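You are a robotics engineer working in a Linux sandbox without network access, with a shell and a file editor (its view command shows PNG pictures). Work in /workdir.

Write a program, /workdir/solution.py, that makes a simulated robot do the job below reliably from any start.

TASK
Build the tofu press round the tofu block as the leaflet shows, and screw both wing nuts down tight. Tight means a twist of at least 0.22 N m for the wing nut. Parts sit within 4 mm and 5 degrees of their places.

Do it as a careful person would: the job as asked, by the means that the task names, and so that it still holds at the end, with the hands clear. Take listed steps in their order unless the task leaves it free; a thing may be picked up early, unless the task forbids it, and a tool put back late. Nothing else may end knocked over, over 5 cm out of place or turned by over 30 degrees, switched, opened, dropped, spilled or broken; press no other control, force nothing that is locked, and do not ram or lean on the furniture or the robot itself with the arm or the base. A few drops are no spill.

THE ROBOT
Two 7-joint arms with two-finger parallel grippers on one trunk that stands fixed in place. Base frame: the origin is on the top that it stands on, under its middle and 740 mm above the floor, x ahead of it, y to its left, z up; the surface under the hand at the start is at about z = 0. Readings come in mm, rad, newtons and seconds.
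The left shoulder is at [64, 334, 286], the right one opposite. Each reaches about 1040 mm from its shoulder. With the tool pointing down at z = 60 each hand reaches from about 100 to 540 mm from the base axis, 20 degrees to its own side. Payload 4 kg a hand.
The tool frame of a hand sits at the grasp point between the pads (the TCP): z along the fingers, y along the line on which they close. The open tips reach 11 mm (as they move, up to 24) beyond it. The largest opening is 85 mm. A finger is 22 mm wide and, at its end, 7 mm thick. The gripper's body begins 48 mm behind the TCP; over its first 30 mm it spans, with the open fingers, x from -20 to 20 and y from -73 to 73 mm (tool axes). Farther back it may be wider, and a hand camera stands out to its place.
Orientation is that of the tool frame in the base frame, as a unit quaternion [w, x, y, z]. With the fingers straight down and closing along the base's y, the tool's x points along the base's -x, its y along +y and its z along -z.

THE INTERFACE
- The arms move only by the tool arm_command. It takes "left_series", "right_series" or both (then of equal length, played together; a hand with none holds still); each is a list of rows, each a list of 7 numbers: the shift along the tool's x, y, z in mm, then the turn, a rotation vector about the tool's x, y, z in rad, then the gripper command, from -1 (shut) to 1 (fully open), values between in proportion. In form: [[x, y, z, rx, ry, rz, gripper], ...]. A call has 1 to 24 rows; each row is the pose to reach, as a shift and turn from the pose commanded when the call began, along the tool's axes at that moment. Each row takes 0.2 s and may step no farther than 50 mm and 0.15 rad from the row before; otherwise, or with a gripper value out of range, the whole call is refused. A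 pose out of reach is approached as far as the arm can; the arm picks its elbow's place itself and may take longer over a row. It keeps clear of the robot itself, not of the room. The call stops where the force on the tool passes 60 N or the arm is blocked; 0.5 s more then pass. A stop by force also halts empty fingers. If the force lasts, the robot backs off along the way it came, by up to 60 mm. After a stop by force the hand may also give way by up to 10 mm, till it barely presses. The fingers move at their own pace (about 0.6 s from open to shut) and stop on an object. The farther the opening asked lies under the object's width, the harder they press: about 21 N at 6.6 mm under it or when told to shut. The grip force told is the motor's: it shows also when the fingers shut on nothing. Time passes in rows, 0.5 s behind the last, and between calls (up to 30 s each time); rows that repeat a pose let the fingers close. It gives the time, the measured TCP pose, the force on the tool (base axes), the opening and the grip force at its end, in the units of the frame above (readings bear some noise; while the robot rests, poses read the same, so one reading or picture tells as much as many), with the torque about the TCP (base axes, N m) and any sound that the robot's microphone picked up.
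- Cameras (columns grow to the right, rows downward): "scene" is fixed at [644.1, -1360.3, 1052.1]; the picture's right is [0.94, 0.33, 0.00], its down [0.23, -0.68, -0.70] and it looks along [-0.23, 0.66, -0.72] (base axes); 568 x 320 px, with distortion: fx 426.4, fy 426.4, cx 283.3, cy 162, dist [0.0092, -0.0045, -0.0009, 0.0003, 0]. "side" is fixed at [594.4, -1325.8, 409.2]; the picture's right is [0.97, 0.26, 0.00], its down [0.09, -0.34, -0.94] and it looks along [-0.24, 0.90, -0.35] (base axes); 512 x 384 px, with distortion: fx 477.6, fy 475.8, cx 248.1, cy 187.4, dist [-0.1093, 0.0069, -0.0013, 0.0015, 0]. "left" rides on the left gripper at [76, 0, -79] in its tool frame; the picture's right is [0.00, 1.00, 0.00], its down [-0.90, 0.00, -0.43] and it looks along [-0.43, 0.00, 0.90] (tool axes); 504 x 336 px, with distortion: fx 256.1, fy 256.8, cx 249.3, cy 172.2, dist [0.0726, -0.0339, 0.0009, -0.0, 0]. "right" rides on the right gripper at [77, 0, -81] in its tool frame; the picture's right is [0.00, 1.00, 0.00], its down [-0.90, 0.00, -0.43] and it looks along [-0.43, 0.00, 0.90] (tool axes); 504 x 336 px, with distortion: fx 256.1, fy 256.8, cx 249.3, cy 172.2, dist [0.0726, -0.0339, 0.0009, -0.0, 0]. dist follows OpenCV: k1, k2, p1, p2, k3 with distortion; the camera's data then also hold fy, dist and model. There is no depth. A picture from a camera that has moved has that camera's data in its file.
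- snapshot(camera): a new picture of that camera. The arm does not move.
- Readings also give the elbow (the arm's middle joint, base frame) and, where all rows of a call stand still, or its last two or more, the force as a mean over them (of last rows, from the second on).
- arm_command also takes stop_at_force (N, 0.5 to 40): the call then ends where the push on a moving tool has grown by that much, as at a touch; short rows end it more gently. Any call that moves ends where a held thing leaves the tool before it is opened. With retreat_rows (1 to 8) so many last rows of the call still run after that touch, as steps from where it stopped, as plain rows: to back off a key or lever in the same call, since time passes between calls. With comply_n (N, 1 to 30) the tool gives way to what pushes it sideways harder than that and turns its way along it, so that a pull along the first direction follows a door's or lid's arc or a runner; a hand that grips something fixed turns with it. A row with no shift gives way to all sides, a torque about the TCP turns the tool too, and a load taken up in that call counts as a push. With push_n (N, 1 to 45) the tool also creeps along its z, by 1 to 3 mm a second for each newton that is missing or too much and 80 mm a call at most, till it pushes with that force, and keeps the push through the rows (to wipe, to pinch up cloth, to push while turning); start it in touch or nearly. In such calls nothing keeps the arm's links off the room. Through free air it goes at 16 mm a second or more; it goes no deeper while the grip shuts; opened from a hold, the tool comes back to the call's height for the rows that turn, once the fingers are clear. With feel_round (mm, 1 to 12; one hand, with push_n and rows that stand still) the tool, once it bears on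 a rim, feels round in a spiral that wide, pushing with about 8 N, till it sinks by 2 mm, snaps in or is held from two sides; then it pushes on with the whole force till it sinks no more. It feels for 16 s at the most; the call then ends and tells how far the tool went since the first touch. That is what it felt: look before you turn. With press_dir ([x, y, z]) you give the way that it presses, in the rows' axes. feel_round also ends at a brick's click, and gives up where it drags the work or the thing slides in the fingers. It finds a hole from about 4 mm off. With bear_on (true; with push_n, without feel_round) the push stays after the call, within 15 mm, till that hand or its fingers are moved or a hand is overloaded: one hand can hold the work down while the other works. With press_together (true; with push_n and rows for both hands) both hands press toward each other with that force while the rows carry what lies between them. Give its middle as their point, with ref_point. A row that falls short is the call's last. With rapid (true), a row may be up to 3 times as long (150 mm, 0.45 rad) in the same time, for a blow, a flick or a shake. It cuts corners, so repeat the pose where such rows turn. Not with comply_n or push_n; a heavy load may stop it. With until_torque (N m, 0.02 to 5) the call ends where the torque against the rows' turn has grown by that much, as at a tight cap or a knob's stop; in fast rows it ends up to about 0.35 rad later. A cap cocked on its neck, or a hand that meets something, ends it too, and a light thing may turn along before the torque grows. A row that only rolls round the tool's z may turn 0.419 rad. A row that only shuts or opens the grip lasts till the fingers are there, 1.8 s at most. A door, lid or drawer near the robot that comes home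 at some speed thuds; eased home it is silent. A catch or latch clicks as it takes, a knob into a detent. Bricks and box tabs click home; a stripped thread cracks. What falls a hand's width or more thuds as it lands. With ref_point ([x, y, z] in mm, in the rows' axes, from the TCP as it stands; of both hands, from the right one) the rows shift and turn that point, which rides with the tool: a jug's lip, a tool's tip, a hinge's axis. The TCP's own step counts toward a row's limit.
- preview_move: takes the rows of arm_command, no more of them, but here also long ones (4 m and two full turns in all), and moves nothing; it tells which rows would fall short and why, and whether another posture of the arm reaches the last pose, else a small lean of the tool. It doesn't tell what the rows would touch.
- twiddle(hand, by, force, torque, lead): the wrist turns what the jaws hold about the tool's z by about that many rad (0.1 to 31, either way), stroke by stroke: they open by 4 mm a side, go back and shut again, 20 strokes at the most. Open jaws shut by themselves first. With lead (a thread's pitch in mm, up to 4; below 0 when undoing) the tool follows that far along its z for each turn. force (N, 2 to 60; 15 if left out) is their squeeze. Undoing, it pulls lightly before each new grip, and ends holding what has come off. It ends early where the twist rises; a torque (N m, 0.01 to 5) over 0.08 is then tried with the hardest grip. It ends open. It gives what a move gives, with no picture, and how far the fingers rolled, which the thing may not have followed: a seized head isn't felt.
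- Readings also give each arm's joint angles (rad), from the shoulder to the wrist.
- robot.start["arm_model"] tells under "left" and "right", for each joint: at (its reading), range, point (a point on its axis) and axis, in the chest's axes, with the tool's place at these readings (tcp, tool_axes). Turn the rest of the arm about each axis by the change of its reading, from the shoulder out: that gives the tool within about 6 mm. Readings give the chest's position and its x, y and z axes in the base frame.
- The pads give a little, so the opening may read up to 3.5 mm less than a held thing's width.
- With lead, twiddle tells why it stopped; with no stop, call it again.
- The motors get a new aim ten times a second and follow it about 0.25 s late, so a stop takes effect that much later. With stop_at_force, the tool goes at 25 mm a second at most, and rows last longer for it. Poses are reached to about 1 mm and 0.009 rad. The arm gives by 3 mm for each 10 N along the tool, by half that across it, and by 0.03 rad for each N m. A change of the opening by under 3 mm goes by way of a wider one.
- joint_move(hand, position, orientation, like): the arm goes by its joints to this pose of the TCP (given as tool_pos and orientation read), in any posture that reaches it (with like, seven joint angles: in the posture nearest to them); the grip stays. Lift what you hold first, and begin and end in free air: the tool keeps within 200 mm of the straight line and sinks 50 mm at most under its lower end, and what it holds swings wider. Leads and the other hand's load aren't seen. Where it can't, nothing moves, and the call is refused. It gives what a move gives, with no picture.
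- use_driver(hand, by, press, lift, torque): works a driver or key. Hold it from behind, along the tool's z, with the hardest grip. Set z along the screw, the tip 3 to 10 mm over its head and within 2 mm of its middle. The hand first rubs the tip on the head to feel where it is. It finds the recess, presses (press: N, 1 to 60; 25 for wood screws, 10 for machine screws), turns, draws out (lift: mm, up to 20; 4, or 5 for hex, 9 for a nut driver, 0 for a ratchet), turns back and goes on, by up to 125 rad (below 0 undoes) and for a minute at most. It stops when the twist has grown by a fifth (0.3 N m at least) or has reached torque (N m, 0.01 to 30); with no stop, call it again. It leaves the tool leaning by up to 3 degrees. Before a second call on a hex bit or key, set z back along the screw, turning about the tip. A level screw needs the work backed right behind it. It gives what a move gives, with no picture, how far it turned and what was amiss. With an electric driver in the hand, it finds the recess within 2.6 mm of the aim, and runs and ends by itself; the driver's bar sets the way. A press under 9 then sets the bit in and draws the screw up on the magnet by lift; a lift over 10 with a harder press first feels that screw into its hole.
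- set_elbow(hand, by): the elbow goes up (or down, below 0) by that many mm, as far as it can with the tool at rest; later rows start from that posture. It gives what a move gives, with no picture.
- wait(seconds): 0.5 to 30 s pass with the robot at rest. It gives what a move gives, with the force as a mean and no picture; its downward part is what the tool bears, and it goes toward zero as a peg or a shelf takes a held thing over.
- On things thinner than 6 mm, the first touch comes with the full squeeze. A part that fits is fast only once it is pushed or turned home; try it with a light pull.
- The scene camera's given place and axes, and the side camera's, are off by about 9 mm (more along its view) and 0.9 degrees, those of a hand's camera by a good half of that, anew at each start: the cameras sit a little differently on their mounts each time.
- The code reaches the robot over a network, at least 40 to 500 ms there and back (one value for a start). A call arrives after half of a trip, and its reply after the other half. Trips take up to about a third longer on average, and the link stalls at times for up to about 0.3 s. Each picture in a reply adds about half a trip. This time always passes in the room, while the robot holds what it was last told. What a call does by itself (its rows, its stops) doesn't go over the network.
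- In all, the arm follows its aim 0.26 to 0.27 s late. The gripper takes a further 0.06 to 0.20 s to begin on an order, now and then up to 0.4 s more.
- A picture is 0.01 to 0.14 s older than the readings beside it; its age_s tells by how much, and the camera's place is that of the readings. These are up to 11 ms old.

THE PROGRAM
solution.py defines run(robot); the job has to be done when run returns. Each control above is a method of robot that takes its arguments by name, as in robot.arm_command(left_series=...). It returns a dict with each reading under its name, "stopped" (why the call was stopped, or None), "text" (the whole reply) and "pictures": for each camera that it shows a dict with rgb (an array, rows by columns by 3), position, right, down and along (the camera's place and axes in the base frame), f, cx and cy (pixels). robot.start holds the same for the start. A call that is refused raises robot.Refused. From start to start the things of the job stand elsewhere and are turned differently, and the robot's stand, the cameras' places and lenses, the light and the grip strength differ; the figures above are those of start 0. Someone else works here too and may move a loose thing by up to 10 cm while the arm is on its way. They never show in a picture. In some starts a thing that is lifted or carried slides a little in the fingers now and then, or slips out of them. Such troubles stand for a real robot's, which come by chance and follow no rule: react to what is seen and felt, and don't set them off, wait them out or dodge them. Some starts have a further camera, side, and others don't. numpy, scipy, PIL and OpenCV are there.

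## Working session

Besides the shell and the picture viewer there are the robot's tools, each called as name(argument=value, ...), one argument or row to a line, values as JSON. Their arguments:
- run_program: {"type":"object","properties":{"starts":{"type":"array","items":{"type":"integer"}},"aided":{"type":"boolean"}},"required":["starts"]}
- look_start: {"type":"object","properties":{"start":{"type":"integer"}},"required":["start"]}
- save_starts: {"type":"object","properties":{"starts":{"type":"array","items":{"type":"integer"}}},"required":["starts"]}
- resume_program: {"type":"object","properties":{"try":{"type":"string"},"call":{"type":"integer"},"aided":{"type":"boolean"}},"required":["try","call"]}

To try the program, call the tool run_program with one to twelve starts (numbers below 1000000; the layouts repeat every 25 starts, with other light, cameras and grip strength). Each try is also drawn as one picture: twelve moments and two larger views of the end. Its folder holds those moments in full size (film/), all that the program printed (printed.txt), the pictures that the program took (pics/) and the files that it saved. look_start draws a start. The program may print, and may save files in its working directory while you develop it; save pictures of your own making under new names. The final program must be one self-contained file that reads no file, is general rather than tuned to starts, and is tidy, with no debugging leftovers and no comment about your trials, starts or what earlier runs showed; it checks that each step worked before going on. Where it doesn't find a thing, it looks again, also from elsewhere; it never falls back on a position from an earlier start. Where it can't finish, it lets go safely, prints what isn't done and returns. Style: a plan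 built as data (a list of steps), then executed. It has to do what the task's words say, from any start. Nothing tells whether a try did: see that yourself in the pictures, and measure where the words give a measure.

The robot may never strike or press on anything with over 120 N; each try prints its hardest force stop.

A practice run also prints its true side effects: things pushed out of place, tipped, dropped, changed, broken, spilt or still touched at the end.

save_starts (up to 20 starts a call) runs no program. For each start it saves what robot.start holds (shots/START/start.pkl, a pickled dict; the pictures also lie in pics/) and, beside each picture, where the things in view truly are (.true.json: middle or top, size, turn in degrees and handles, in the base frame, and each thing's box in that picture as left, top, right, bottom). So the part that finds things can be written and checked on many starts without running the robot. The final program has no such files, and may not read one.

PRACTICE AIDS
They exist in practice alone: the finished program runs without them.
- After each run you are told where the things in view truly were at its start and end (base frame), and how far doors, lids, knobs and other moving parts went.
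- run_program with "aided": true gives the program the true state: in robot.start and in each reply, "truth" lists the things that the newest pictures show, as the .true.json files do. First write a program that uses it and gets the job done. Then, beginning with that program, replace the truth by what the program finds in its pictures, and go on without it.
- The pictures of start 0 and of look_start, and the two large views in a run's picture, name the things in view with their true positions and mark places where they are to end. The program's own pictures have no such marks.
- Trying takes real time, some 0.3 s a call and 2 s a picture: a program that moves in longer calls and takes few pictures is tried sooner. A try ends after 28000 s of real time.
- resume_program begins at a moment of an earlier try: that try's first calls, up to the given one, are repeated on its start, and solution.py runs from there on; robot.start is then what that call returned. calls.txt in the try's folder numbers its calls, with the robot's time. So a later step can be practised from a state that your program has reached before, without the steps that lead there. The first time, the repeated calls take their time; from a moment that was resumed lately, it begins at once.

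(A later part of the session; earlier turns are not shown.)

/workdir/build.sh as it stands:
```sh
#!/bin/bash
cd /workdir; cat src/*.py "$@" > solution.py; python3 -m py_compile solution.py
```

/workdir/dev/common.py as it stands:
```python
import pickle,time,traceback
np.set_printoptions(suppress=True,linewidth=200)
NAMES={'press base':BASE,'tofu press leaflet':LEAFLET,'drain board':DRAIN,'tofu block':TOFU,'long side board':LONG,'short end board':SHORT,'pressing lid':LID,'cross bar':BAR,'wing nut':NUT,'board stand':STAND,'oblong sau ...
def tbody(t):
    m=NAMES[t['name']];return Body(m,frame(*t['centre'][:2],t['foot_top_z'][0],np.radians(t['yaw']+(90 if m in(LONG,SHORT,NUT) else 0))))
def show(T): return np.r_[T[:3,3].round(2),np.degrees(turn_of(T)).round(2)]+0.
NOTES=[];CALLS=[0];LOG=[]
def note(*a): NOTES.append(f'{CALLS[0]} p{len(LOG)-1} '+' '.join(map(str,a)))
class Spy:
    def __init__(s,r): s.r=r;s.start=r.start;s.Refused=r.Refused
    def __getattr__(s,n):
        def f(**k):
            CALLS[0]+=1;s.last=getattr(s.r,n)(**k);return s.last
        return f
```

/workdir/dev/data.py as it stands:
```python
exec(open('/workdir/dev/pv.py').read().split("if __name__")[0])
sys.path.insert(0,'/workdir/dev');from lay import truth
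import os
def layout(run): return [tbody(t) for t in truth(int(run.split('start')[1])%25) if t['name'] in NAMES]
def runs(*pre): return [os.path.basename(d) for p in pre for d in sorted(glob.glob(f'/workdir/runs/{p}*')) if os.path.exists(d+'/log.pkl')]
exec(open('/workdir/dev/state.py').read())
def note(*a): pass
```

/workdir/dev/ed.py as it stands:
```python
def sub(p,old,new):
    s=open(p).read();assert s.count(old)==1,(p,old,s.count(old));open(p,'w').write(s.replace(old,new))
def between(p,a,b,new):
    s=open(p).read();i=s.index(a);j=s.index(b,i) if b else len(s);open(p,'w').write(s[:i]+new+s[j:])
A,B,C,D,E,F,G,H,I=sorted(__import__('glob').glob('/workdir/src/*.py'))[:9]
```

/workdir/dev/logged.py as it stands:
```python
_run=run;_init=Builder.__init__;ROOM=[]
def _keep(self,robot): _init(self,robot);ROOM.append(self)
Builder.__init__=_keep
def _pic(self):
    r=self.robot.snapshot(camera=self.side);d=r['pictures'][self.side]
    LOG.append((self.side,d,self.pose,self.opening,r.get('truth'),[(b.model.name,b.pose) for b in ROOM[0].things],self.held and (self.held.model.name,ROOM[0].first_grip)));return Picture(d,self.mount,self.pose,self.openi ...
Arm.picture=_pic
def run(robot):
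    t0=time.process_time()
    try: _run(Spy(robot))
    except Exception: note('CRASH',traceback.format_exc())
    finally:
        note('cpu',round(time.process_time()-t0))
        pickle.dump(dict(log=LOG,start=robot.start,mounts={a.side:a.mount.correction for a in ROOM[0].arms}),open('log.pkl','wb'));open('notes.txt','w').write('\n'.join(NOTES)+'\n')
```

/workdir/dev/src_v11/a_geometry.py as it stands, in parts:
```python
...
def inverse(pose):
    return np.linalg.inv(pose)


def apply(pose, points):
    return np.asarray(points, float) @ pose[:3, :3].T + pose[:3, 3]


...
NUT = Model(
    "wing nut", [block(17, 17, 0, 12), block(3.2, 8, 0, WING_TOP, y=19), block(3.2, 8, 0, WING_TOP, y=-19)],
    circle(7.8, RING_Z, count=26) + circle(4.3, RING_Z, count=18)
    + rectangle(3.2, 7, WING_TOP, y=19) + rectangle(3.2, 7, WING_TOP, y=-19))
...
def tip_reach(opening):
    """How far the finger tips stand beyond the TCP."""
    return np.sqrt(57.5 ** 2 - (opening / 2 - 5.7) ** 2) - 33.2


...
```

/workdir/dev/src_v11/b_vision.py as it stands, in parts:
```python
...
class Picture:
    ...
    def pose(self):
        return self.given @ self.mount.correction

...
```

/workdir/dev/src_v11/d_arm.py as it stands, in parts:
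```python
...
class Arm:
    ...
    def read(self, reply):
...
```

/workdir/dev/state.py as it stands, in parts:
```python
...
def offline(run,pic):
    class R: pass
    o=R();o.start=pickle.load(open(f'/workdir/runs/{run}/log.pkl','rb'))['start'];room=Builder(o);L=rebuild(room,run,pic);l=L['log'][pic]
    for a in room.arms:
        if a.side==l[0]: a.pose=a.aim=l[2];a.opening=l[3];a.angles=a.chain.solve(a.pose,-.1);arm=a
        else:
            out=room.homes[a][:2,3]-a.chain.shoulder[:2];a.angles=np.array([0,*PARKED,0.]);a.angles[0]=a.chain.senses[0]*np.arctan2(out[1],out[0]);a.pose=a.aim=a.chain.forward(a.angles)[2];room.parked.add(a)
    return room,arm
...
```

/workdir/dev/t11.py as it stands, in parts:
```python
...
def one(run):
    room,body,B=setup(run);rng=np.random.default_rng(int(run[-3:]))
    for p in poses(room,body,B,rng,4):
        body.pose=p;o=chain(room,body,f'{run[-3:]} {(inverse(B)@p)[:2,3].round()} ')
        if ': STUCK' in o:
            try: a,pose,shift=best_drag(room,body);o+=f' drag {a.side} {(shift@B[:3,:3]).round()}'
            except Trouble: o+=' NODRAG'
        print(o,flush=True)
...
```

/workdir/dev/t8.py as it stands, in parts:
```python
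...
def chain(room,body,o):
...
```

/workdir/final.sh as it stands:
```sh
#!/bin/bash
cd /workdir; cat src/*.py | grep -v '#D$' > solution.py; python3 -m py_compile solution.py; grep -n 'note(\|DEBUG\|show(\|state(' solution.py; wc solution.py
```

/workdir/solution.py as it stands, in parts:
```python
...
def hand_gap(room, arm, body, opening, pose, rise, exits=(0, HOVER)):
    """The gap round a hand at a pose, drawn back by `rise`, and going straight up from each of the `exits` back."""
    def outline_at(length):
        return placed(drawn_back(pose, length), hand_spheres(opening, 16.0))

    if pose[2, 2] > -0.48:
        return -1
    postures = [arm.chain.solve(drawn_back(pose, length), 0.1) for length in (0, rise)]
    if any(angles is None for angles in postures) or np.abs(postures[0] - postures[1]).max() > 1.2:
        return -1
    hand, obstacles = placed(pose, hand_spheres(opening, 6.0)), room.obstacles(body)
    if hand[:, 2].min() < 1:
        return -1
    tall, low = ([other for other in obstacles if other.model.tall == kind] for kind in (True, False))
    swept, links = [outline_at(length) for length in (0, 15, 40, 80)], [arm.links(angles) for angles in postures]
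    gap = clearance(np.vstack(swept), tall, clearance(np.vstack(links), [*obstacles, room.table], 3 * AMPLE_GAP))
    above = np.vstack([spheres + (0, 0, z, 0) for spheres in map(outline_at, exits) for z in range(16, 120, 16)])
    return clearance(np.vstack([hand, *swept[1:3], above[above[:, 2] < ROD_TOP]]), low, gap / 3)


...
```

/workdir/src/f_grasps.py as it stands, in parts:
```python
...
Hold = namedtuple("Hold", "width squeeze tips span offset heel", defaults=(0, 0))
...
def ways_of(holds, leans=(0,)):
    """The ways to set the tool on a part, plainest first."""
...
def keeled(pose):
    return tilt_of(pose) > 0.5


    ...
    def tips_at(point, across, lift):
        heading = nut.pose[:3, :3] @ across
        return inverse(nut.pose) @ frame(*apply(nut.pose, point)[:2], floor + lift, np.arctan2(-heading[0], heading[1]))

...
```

run_program(
  starts=[1027,1033,1035,1038,1046,1047],
)

```text
start 1027: the program ran to its end; ended at 1332 s after 389 calls; force stops 0; side effects: none; picture: runs/052_start1027/film.png
truly, at the start (base frame, mm): drain board middle [280.0, 259.0, 8.0], turned -161.0 degrees; tofu block middle [350.0, -562.0, 22.0], turned -19.0 degrees; long side board middle [366.0, -351.0, 43.0], turned -4.0 degrees; long side board middle [413.0, -355.0, 43.0], turned -4.0 degrees; short end board middle [270.0, -344.0, 40.0], turned -4.0 degrees; short end board middle [318.0, -348.0, 40.0], turned -4.0 degrees; pressing lid middle [186.0, -337.0, 20.0], turned -94.0 degrees; cross bar middle [339.0, 115.0, 8.0], turned 10.0 degrees; wing nut middle [196.0, -151.0, 11.0], turned -129.0 degrees; wing nut middle [217.0, 4.0, 11.0], turned -166.0 degrees; tofu press leaflet middle [580.0, -64.0, 133.0], turned -92.0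 degrees; board stand middle [342.0, -349.0, 8.0], turned -94.0 degrees; oblong saucer middle [350.0, -562.0, 5.0], turned -16.0 degrees; press base middle [370.0, -100.0, 71.0], turned -90.0 degrees
truly, at the end (base frame, mm): drain board middle [280.0, 259.0, 8.0], turned -161.0 degrees; tofu block middle [350.0, -562.0, 22.0], turned -19.0 degrees; long side board middle [366.0, -351.0, 43.0], turned -4.0 degrees; long side board middle [413.0, -355.0, 43.0], turned -4.0 degrees; short end board middle [270.0, -344.0, 40.0], turned -4.0 degrees; short end board middle [318.0, -348.0, 40.0], turned -4.0 degrees; pressing lid middle [186.0, -337.0, 20.0], turned -94.0 degrees; cross bar middle [339.0, 115.0, 8.0], turned 10.0 degrees; wing nut middle [183.0, 22.0, 8.0], turned 93.0 degrees; wing nut middle [130.0, -13.0, 11.0], turned -149.0 degrees
0 tilt 125 roll 0 hand 143 clasp 45.6 -> 0
1 tilt 125 roll 1 hand 143 clasp 46.0 -> 0
2 tilt 98 roll 12 hand 143 clasp 45.7 -> 0
3 lay TROUBLE the wing nut slipped out of the fingers
4 tilt 99 roll 12 TROUBLE the fingers did not close properly on the wing nut
5 tilt 99 roll 12 TROUBLE the wing nut is not where it was

start 1033: the program ran to its end; ended at 1828 s after 517 calls; force stops 0; side effects: none; picture: runs/052_start1033/film.png
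truly, at the start (base frame, mm): drain board middle [112.0, 78.0, 8.0], turned -74.0 degrees; tofu block middle [394.0, -510.0, 18.0], turned -50.0 degrees; long side board middle [560.0, -271.0, 43.0], turned 55.0 degrees; long side board middle [588.0, -231.0, 43.0], turned 55.0 degrees; short end board middle [505.0, -349.0, 40.0], turned 55.0 degrees; short end board middle [533.0, -310.0, 40.0], turned 55.0 degrees; pressing lid middle [268.0, -361.0, 20.0], turned -59.0 degrees; cross bar middle [200.0, -25.0, 8.0], turned 44.0 degrees; wing nut middle [176.0, -143.0, 11.0], turned 9.0 degrees; wing nut middle [288.0, -243.0, 11.0], turned -89.0 degrees; tofu press leaflet middle [527.0, 92.0, 133.0], turned -37.0 degrees; press base middle [368.0, -127.0, 71.0], turned -45.0 degrees; oblong saucer middle [619.0, -463.0, 5.0], turned 45.0 degrees; board stand middle [546.0, -290.0, 8.0], turned -35.0 degrees
truly, at the end (base frame, mm): drain board middle [112.0, 78.0, 8.0], turned -74.0 degrees; tofu block middle [394.0, -510.0, 18.0], turned -50.0 degrees; long side board middle [560.0, -271.0, 43.0], turned 55.0 degrees; long side board middle [588.0, -231.0, 43.0], turned 55.0 degrees; short end board middle [505.0, -349.0, 40.0], turned 55.0 degrees; short end board middle [533.0, -310.0, 40.0], turned 55.0 degrees; pressing lid middle [268.0, -361.0, 20.0], turned -59.0 degrees; cross bar middle [200.0, -25.0, 8.0], turned 44.0 degrees; wing nut middle [176.0, -143.0, 11.0], turned 9.0 degrees; wing nut middle [426.0, -386.0, 11.0], turned 39.0 degrees
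0 tilt 124 roll 1 hand 143 clasp 46.2 TROUBLE the left arm has no free way
1 tilt 124 roll 1 hand 143 clasp 45.8 -> 0
2 tilt 103 roll -12 hand 143 clasp 45.5 -> 0
3 tilt 99 roll 10 hand 143 clasp 45.8 -> 0
4 tilt 127 roll -0 hand 143 clasp 45.9 -> 0
5 tilt 128 roll -1 hand 143 clasp 46.2 -> 0

start 1035: the program ran to its end; ended at 1449 s after 384 calls; force stops 0; side effects: none; picture: runs/052_start1035/film.png
truly, at the start (base frame, mm): drain board middle [239.0, 39.0, 8.0], turned 50.0 degrees; tofu block middle [734.0, -558.0, 22.0], turned 59.0 degrees; long side board middle [585.0, -410.0, 43.0], turned 46.0 degrees; long side board middle [618.0, -375.0, 43.0], turned 46.0 degrees; short end board middle [518.0, -479.0, 40.0], turned 46.0 degrees; short end board middle [551.0, -444.0, 40.0], turned 46.0 degrees; pressing lid middle [341.0, -489.0, 20.0], turned 121.0 degrees; cross bar middle [281.0, -111.0, 8.0], turned 48.0 degrees; wing nut middle [165.0, -224.0, 11.0], turned 81.0 degrees; wing nut middle [242.0, -347.0, 11.0], turned 63.0 degrees; tofu press leaflet middle [640.0, -110.0, 133.0], turned -44.0 degrees; press base middle [403.0, -233.0, 71.0], turned -45.0 degrees; board stand middle [568.0, -427.0, 8.0], turned -44.0 degrees
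truly, at the end (base frame, mm): drain board middle [239.0, 39.0, 8.0], turned 50.0 degrees; tofu block middle [734.0, -558.0, 22.0], turned 59.0 degrees; long side board middle [585.0, -410.0, 43.0], turned 46.0 degrees; long side board middle [618.0, -375.0, 43.0], turned 46.0 degrees; short end board middle [518.0, -479.0, 40.0], turned 46.0 degrees; short end board middle [551.0, -444.0, 40.0], turned 46.0 degrees; pressing lid middle [341.0, -488.0, 20.0], turned 120.0 degrees; cross bar middle [281.0, -111.0, 8.0], turned 48.0 degrees; wing nut middle [165.0, -224.0, 11.0], turned 81.0 degrees; wing nut middle [461.0, -544.0, 11.0], turned -2.0 degrees
0 tilt 125 roll -0 hand 143 clasp 45.8 -> 0
1 lay TROUBLE the wing nut slipped out of the fingers
2 tilt 100 roll 11 hand 143 clasp 45.8 -> 0
3 tilt 99 roll 10 hand 143 clasp 45.6 -> 0
4 tilt 124 roll -2 TROUBLE the fingers did not close properly on the wing nut
5 tilt 124 roll -2 hand 143 clasp 46.2 -> 0

start 1038: the program ran to its end; ended at 1897 s after 577 calls; force stops 0; side effects: none; picture: runs/052_start1038/film.png
truly, at the start (base frame, mm): drain board middle [390.0, 306.0, 8.0], turned -19.0 degrees; tofu block middle [394.0, -435.0, 22.0], turned -9.0 degrees; long side board middle [302.0, -254.0, 43.0], turned 0.0 degrees; long side board middle [350.0, -254.0, 43.0], turned 0.0 degrees; short end board middle [206.0, -254.0, 40.0], turned 0.0 degrees; short end board middle [254.0, -254.0, 40.0], turned 0.0 degrees; pressing lid middle [141.0, 50.0, 20.0], turned 159.0 degrees; cross bar middle [340.0, 180.0, 8.0], turned 2.0 degrees; wing nut middle [281.0, 280.0, 11.0], turned 129.0 degrees; wing nut middle [240.0, 83.0, 11.0], turned 113.0 degrees; tofu press leaflet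 middle [586.0, -67.0, 133.0], turned -94.0 degrees; press base middle [370.0, 0.0, 71.0], turned -90.0 degrees; board stand middle [278.0, -254.0, 8.0], turned -90.0 degrees; oblong saucer middle [394.0, -435.0, 5.0], turned -6.0 degrees
truly, at the end (base frame, mm): drain board middle [390.0, 306.0, 8.0], turned -19.0 degrees; tofu block middle [394.0, -435.0, 22.0], turned -9.0 degrees; long side board middle [302.0, -254.0, 43.0], turned 0.0 degrees; long side board middle [350.0, -254.0, 43.0], turned 0.0 degrees; short end board middle [206.0, -254.0, 40.0], turned 0.0 degrees; short end board middle [254.0, -254.0, 40.0], turned 0.0 degrees; pressing lid middle [141.0, 50.0, 20.0], turned 159.0 degrees; cross bar middle [340.0, 180.0, 8.0], turned 2.0 degrees; wing nut middle [509.0, 227.0, 11.0], turned -4.0 degrees; wing nut middle [240.0, 83.0, 11.0], turned 113.0 degrees
0 tilt 98 roll -12 hand 143 clasp 45.6 -> 0
1 tilt 98 roll -12 hand 143 clasp 46.1 -> 0
2 tilt 125 roll 0 hand 143 clasp 46.0 -> 0
3 tilt 124 roll -0 hand 143 clasp 46.1 -> 0
4 tilt 99 roll 11 hand 143 clasp 45.5 -> 0
5 tilt 125 roll 1 hand 143 clasp 46.1 -> 0

start 1046: the program ran to its end; ended at 1723 s after 474 calls; force stops 0; side effects: none; picture: runs/052_start1046/film.png
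truly, at the start (base frame, mm): drain board middle [145.0, 116.0, 8.0], turned -3.0 degrees; tofu block middle [381.0, -432.0, 18.0], turned -32.0 degrees; long side board middle [546.0, -290.0, 43.0], turned 46.0 degrees; long side board middle [579.0, -256.0, 43.0], turned 46.0 degrees; short end board middle [479.0, -359.0, 40.0], turned 46.0 degrees; short end board middle [512.0, -325.0, 40.0], turned 46.0 degrees; pressing lid middle [275.0, -309.0, 20.0], turned 67.0 degrees; cross bar middle [194.0, -51.0, 8.0], turned -140.0 degrees; wing nut middle [208.0, -146.0, 11.0], turned -76.0 degrees; wing nut middle [135.0, -187.0, 11.0], turned -131.0 degrees; tofu press leaflet middle [579.0, -30.0, 133.0], turned -48.0 degrees; press base middle [368.0, -127.0, 71.0], turned -45.0 degrees; board stand middle [529.0, -307.0, 8.0], turned -44.0 degrees; oblong saucer middle [619.0, -463.0, 5.0], turned 45.0 degrees
truly, at the end (base frame, mm): drain board middle [145.0, 116.0, 8.0], turned -3.0 degrees; tofu block middle [381.0, -432.0, 18.0], turned -32.0 degrees; long side board middle [546.0, -290.0, 43.0], turned 46.0 degrees; long side board middle [579.0, -256.0, 43.0], turned 46.0 degrees; short end board middle [479.0, -359.0, 40.0], turned 46.0 degrees; short end board middle [512.0, -325.0, 40.0], turned 46.0 degrees; pressing lid middle [275.0, -309.0, 20.0], turned 67.0 degrees; cross bar middle [194.0, -51.0, 8.0], turned -140.0 degrees; wing nut middle [55.0, -184.0, 11.0], turned -91.0 degrees; wing nut middle [135.0, -187.0, 11.0], turned -131.0 degrees
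0 tilt 101 roll -10 hand 143 clasp 45.6 -> 0
1 tilt 100 roll -10 hand 143 clasp 45.7 -> 0
2 tilt 126 roll -1 hand 143 clasp 45.9 -> 0
3 lay TROUBLE the wing nut does not show under the hand
4 tilt 125 roll -0 hand 143 clasp 46.1 -> 0
5 tilt 99 roll 12 hand 143 clasp 45.9 -> 0

start 1047: the program ran to its end; ended at 1453 s after 398 calls; force stops 0; side effects: none; picture: runs/052_start1047/film.png
truly, at the start (base frame, mm): drain board middle [248.0, 68.0, 8.0], turned 31.0 degrees; tofu block middle [709.0, -486.0, 22.0], turned 70.0 degrees; long side board middle [545.0, -359.0, 43.0], turned 42.0 degrees; long side board middle [581.0, -327.0, 43.0], turned 42.0 degrees; short end board middle [474.0, -424.0, 40.0], turned 42.0 degrees; short end board middle [510.0, -391.0, 40.0], turned 42.0 degrees; pressing lid middle [168.0, -194.0, 20.0], turned 154.0 degrees; cross bar middle [210.0, -116.0, 8.0], turned -47.0 degrees; wing nut middle [377.0, -301.0, 11.0], turned 92.0 degrees; wing nut middle [346.0, -410.0, 11.0], turned -153.0 degrees; tofu press leaflet middle [621.0, 22.0, 133.0], turned -45.0 degrees; press base middle [403.0, -163.0, 71.0], turned -45.0 degrees; board stand middle [528.0, -375.0, 8.0], turned -48.0 degrees
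truly, at the end (base frame, mm): drain board middle [248.0, 68.0, 8.0], turned 31.0 degrees; tofu block middle [709.0, -486.0, 22.0], turned 70.0 degrees; long side board middle [545.0, -359.0, 43.0], turned 42.0 degrees; long side board middle [581.0, -327.0, 43.0], turned 42.0 degrees; short end board middle [474.0, -424.0, 40.0], turned 42.0 degrees; short end board middle [510.0, -391.0, 40.0], turned 42.0 degrees; pressing lid middle [168.0, -194.0, 20.0], turned 154.0 degrees; cross bar middle [210.0, -116.0, 8.0], turned -47.0 degrees; wing nut middle [377.0, -301.0, 11.0], turned 92.0 degrees; wing nut middle [715.0, -276.0, 11.0], turned 1.0 degrees
0 lay TROUBLE the wing nut does not show under the hand
1 tilt 125 roll 1 hand 143 clasp 46.2 TROUBLE the wing nut slipped out of the fingers
2 lay TROUBLE the wing nut slipped out of the fingers
3 tilt 104 roll -14 hand 143 clasp 45.5 -> 0
4 tilt 99 roll 12 hand 143 clasp 45.6 -> 0
5 tilt 124 roll 1 hand 143 clasp 46.1 -> 0
```

```bash
cd /workdir; grep -A30 "slipped out" runs/052_start1027/notes.txt | grep -E "fallen|grasp|shut|near|TROUBLE" | cut -c1-110; ./build.sh dev/common.py dev/logged.py; export OMP_NUM_THREADS=1; time timeout 560 python dev/fake.py 0 25 2>&1 | cut -c1-130 | tail -30
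```

```text
338 p80 TROUBLE the wing nut slipped out of the fingers
348 p83 NOTE fallen wing nut [ -70.95 -190.48   12.25] 56 1.14 0.45
354 p86 NOTE fallen wing nut [188.15  32.77  10.26] 99 2.29 0.92
360 p89 NOTE fallen wing nut [188.17  33.07   9.71] 99 2.25 0.92
363 p90  grasp right 7.3 72L 10
368 p91  near 0.84
371 p91  shut 0.0 [-1.1  0.6  0.1]
372 p91 TROUBLE the fingers did not close properly on the wing nut
384 p94 TROUBLE the wing nut is not where it was
0 ok r0 r7 r0 r0 r15 r15 l15 l22 r7 l0 13s 
1 ok r7 r7 r0 r0 r15 r15 l0 l22 r7 l0 12s 
2 ok r7 r7 r0 r0 r15 r37 l0 l0 l0 r0 15s 
3 ok r7 r7 r0 r0 r15 r15 r15 l15 r0 l22 16s 
4 ok r7 r7 r0 r0 r37 r37 r0 r0 r37 r15 12s 
5 ok r7 r7 r0 r0 r15 r15 r0 r0 r15 r22 15s 
6 ok r7 r7 r0 r0 r15 r15 r0 r0 r22 r22 14s 
7 ok r15 r7 r0 r0 r15 r15 r0 r7 r7 r0 15s {'unreachable row [ 383. -166.   99.]': 1}
8 ok r0 r7 r0 r0 r15 r15 r15 r0 r7 r15 12s 
9 ok l0 r7L r7 r0 r0 r15 r15 r7 l0 r7 l0 16s 
10 ok r7 r7 r0 r0 r15 r15 r0 r30 r22 l0 13s 
11 ok r7 r7 r0 r0 r15 r15 r7 r30 r15 r37 14s 
12 ok r7 r7 r0 r0 r15 r15 r30 r15 r7 l15 14s 
13 ok r7 r0 r0 r0 r15 r37 r0 r0 r0 r0 12s 
14 ok r7 r7 r0 r0 r15 r15 r15 l0 r7 r0 14s {'unreachable row [ 383. -166.   99.]': 1}
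15 ok l7 r7 r0 r0 r15 r15 l0 l37 r0 l15 19s 
16 ok r7 r7 r0 r0 r15 r15 r7 r0 l0 r37 16s 
17 ok l7 r7 r0 r0 r15 r15 l7 r30 l15 l15 16s 
18 ok l22 l7 r7 r0 r0 r15 r15 r30 l0 r0 r0 21s 
19 ok r7 r0 r0 r0 r15 r15 r15 r0 r0 r0 12s 
20 ok r15 r7 r0 r0 r15 r37 r0 r15 l15 l7 13s 
21 ok r7 r0 r0 r0 r15 r37 r22 r0 r7 l0 12s 
22 ok r7 r7 r0 r0 r15 r37 l0 l0 r0 r7 11s 
23 ok r15 r7 r0 r0 r15 r15 r37 r0 r0 r7 12s 
24 ok r7 r7 r0 r0 r37 r15 r22 r0 r30 r37 11s 
real	3m0.246s
user	5m46.322s
sys	0m1.666s
```

```bash
cd /workdir && grep -E "fallen|grasp|shut|near|TROUBLE" runs/051_start947/notes.txt | cut -c1-100 | sed -n 3,14p; python - <<'E'
exec(open('dev/ed.py').read())
between(F,'''    if abs(nut.pose[2, 0]) > 0.75:''','''    return ways


def righting_ways''','''    for side in (-1, 1) if abs(nut.pose[2, 0]) > 0.75 else ():
        for way in ways_of([Hold(10, 10, tips_at((0, 20 * side, 18.4), (0, -0.75 * side, 0.66), 2), 0)]):
            aside, _, depth = apply(inverse(way.tool), (0, 16.7 * side, 14.6))
            if abs(aside) < 9 and depth < tip_reach(10):        # the pads cover the wing's middle
                ways.append(way)
''')
E
./build.sh dev/common.py dev/logged.py; cat > /tmp/c.py <<'E'
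exec(open('/workdir/dev/t8.py').read().split('def one(')[0])
for run,p in (('050_start947',17),('050_start947',43),('052_start1027',90)):
    room,arm=offline(run,p);body=[b for b in room.things if b.model is NUT and keeled(b.pose)][0];print(Counter(w.hold.width for w in righting_ways(body)),chain(room,body,str(p)))
E
export OMP_NUM_THREADS=1; python /tmp/c.py; timeout 500 python dev/t11.py 4 12 > /tmp/t11.txt; grep -c NODRAG /tmp/t11.txt; grep -c " drag" /tmp/t11.txt; grep -c NOROUTE /tmp/t11.txt; grep w10 /tmp/t11.txt | cut -c1-120
```

```text
33 p10 TROUBLE the wing nut had to be drawn into the open first
42 p13 NOTE fallen wing nut [ 310.99 -113.81   32.77] 103 1.97 0.95
48 p16 NOTE fallen wing nut [ 311.13 -113.32   31.31] 98 2.07 0.95
66 p21  grasp left 11.0 70L 10
71 p22  near 0.84
74 p22  shut 12.5 [-1.1 -0.7  0.4]
75 p23  near 0.72
101 p28 NOTE fallen wing nut [ 117.87 -213.59   -0.92] 2 2.16 0.89
107 p31 NOTE fallen wing nut [ 117.92 -213.51   -0.56] 1 2.08 0.83
116 p32  grasp left 0.6 7 46
122 p33  near 0.95
124 p33  shut 45.9 [0.9 0.8 0.2]
Counter({46: 44, 10: 32}) 17 wing  tilt 100 z 30: l w10 37>47 rest32 c8.4; l w46 0>0 rest0 c0.1; 5s
Counter({46: 44, 10: 32}) 43 wing  tilt 98 z 30: l w10 37>46 rest32 c8.5; l w46 0>0 rest0 c0.1; 4s
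Counter({46: 44, 10: 30}) 90 wing  tilt 99 z 8: r w10 0>60 rest40 c3.2; l w18 15>15 rest0 c4.2; 3s
2
9
0
610 [91. 43.]  wing  tilt 109 z 30: r w10 15>58 rest40 c7.5; l w46 7>7 rest0 c0.6; 3s
613 [-79.  61.]  wing  tilt 109 z 30: l w10 15>33 rest66 c3.9; r w46 36>30 rest0 c2.2; r w46 22>22 rest0 c1.6; 6s
612 [-88.  47.]  wing  tilt 109 z 30: l w10 15>58 rest40 c8.4; l w46 0>0 rest0 c0.1; 4s
617 [107. -18.]  wing  tilt 109 z 30: r w10 15>58 rest40 c4.6; r w46 0>0 rest0 c0.2; 4s
617 [ 96. -55.]  wing  tilt 109 z 30: r w10 15>58 rest40 c4.4; r w46 15>15 rest0 c1.2; 3s
622 [-104.   35.]  wing  tilt 109 z 30: l w10 15>58 rest40 c7.0; l w46 0>0 rest0 c0.1; 4s
623 [103. -61.]  wing  tilt 109 z 30: l w10 15>58 rest40 c4.0; r w46 0>0 rest0 c0.1; 3s
623 [93. 41.]  wing  tilt 109 z 30: r w10 15>58 rest40 c5.8; l w46 0>0 rest0 c0.1; 4s
```

```bash
cd /workdir && python - <<'E'
exec(open('dev/ed.py').read())
sub(F,'''                ways.append(way)
    return ways


def righting''','''                ways.append(way._replace(cost=way.cost + 6))
    return ways


def righting''')
sub(F,'''    """The gap round a hand at a pose, drawn back by `rise`, and going straight up from each of the `exits` back."""
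''','''    """The gap round a hand that comes to a pose from `rise` back; below zero if it cannot.

    The hand also needs room to go straight up from where it is drawn back by each of the `exits`.
    """
''')
E
./final.sh; awk 'length>120' solution.py | wc -l; python -m pyflakes solution.py 2>/dev/null; rm -rf dev/src_v12; cp -r src dev/src_v12; cp solution.py dev/final_v12.py; md5sum solution.py; diff dev/final_v11.py solution.py | grep '^>' | grep -E '#|"""' | cut -c1-140
```

```text
  2084  13426 107909 solution.py
0
b5152808b7e399ea88e6618f146df6e1  solution.py
> TUCKED = (-0.35, 0, 1.8, 0, 1.7)      # the same with the hand drawn in, to get past the trunk
>         """Whether the arm can go by its joints between two postures; it may stay as near the robot as it is now."""
> # (they close along its y), how far along its x they may be shifted, where along it they sit best, and how far
> # tilted pads are moved on to bring their lower corner to the part.
> REACH_IN = 80.0         # fingers that drag a part come in aslant from this far back
>     """The gap round a hand that comes to a pose from `rise` back; below zero if it cannot.
>     """
>     """The ways to pinch a nut that has keeled over: by both wing tips, or across the breadth of one wing."""
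>             if abs(aside) < 9 and depth < tip_reach(10):        # the pads cover the wing's middle
>     """The arms and poses, most upright first, in which the shut fingers have room to bear on a point of a part."""
>         if body.model is NUT and keeled(body.pose):     # one wing lies flat: the tips have to reach right down
```

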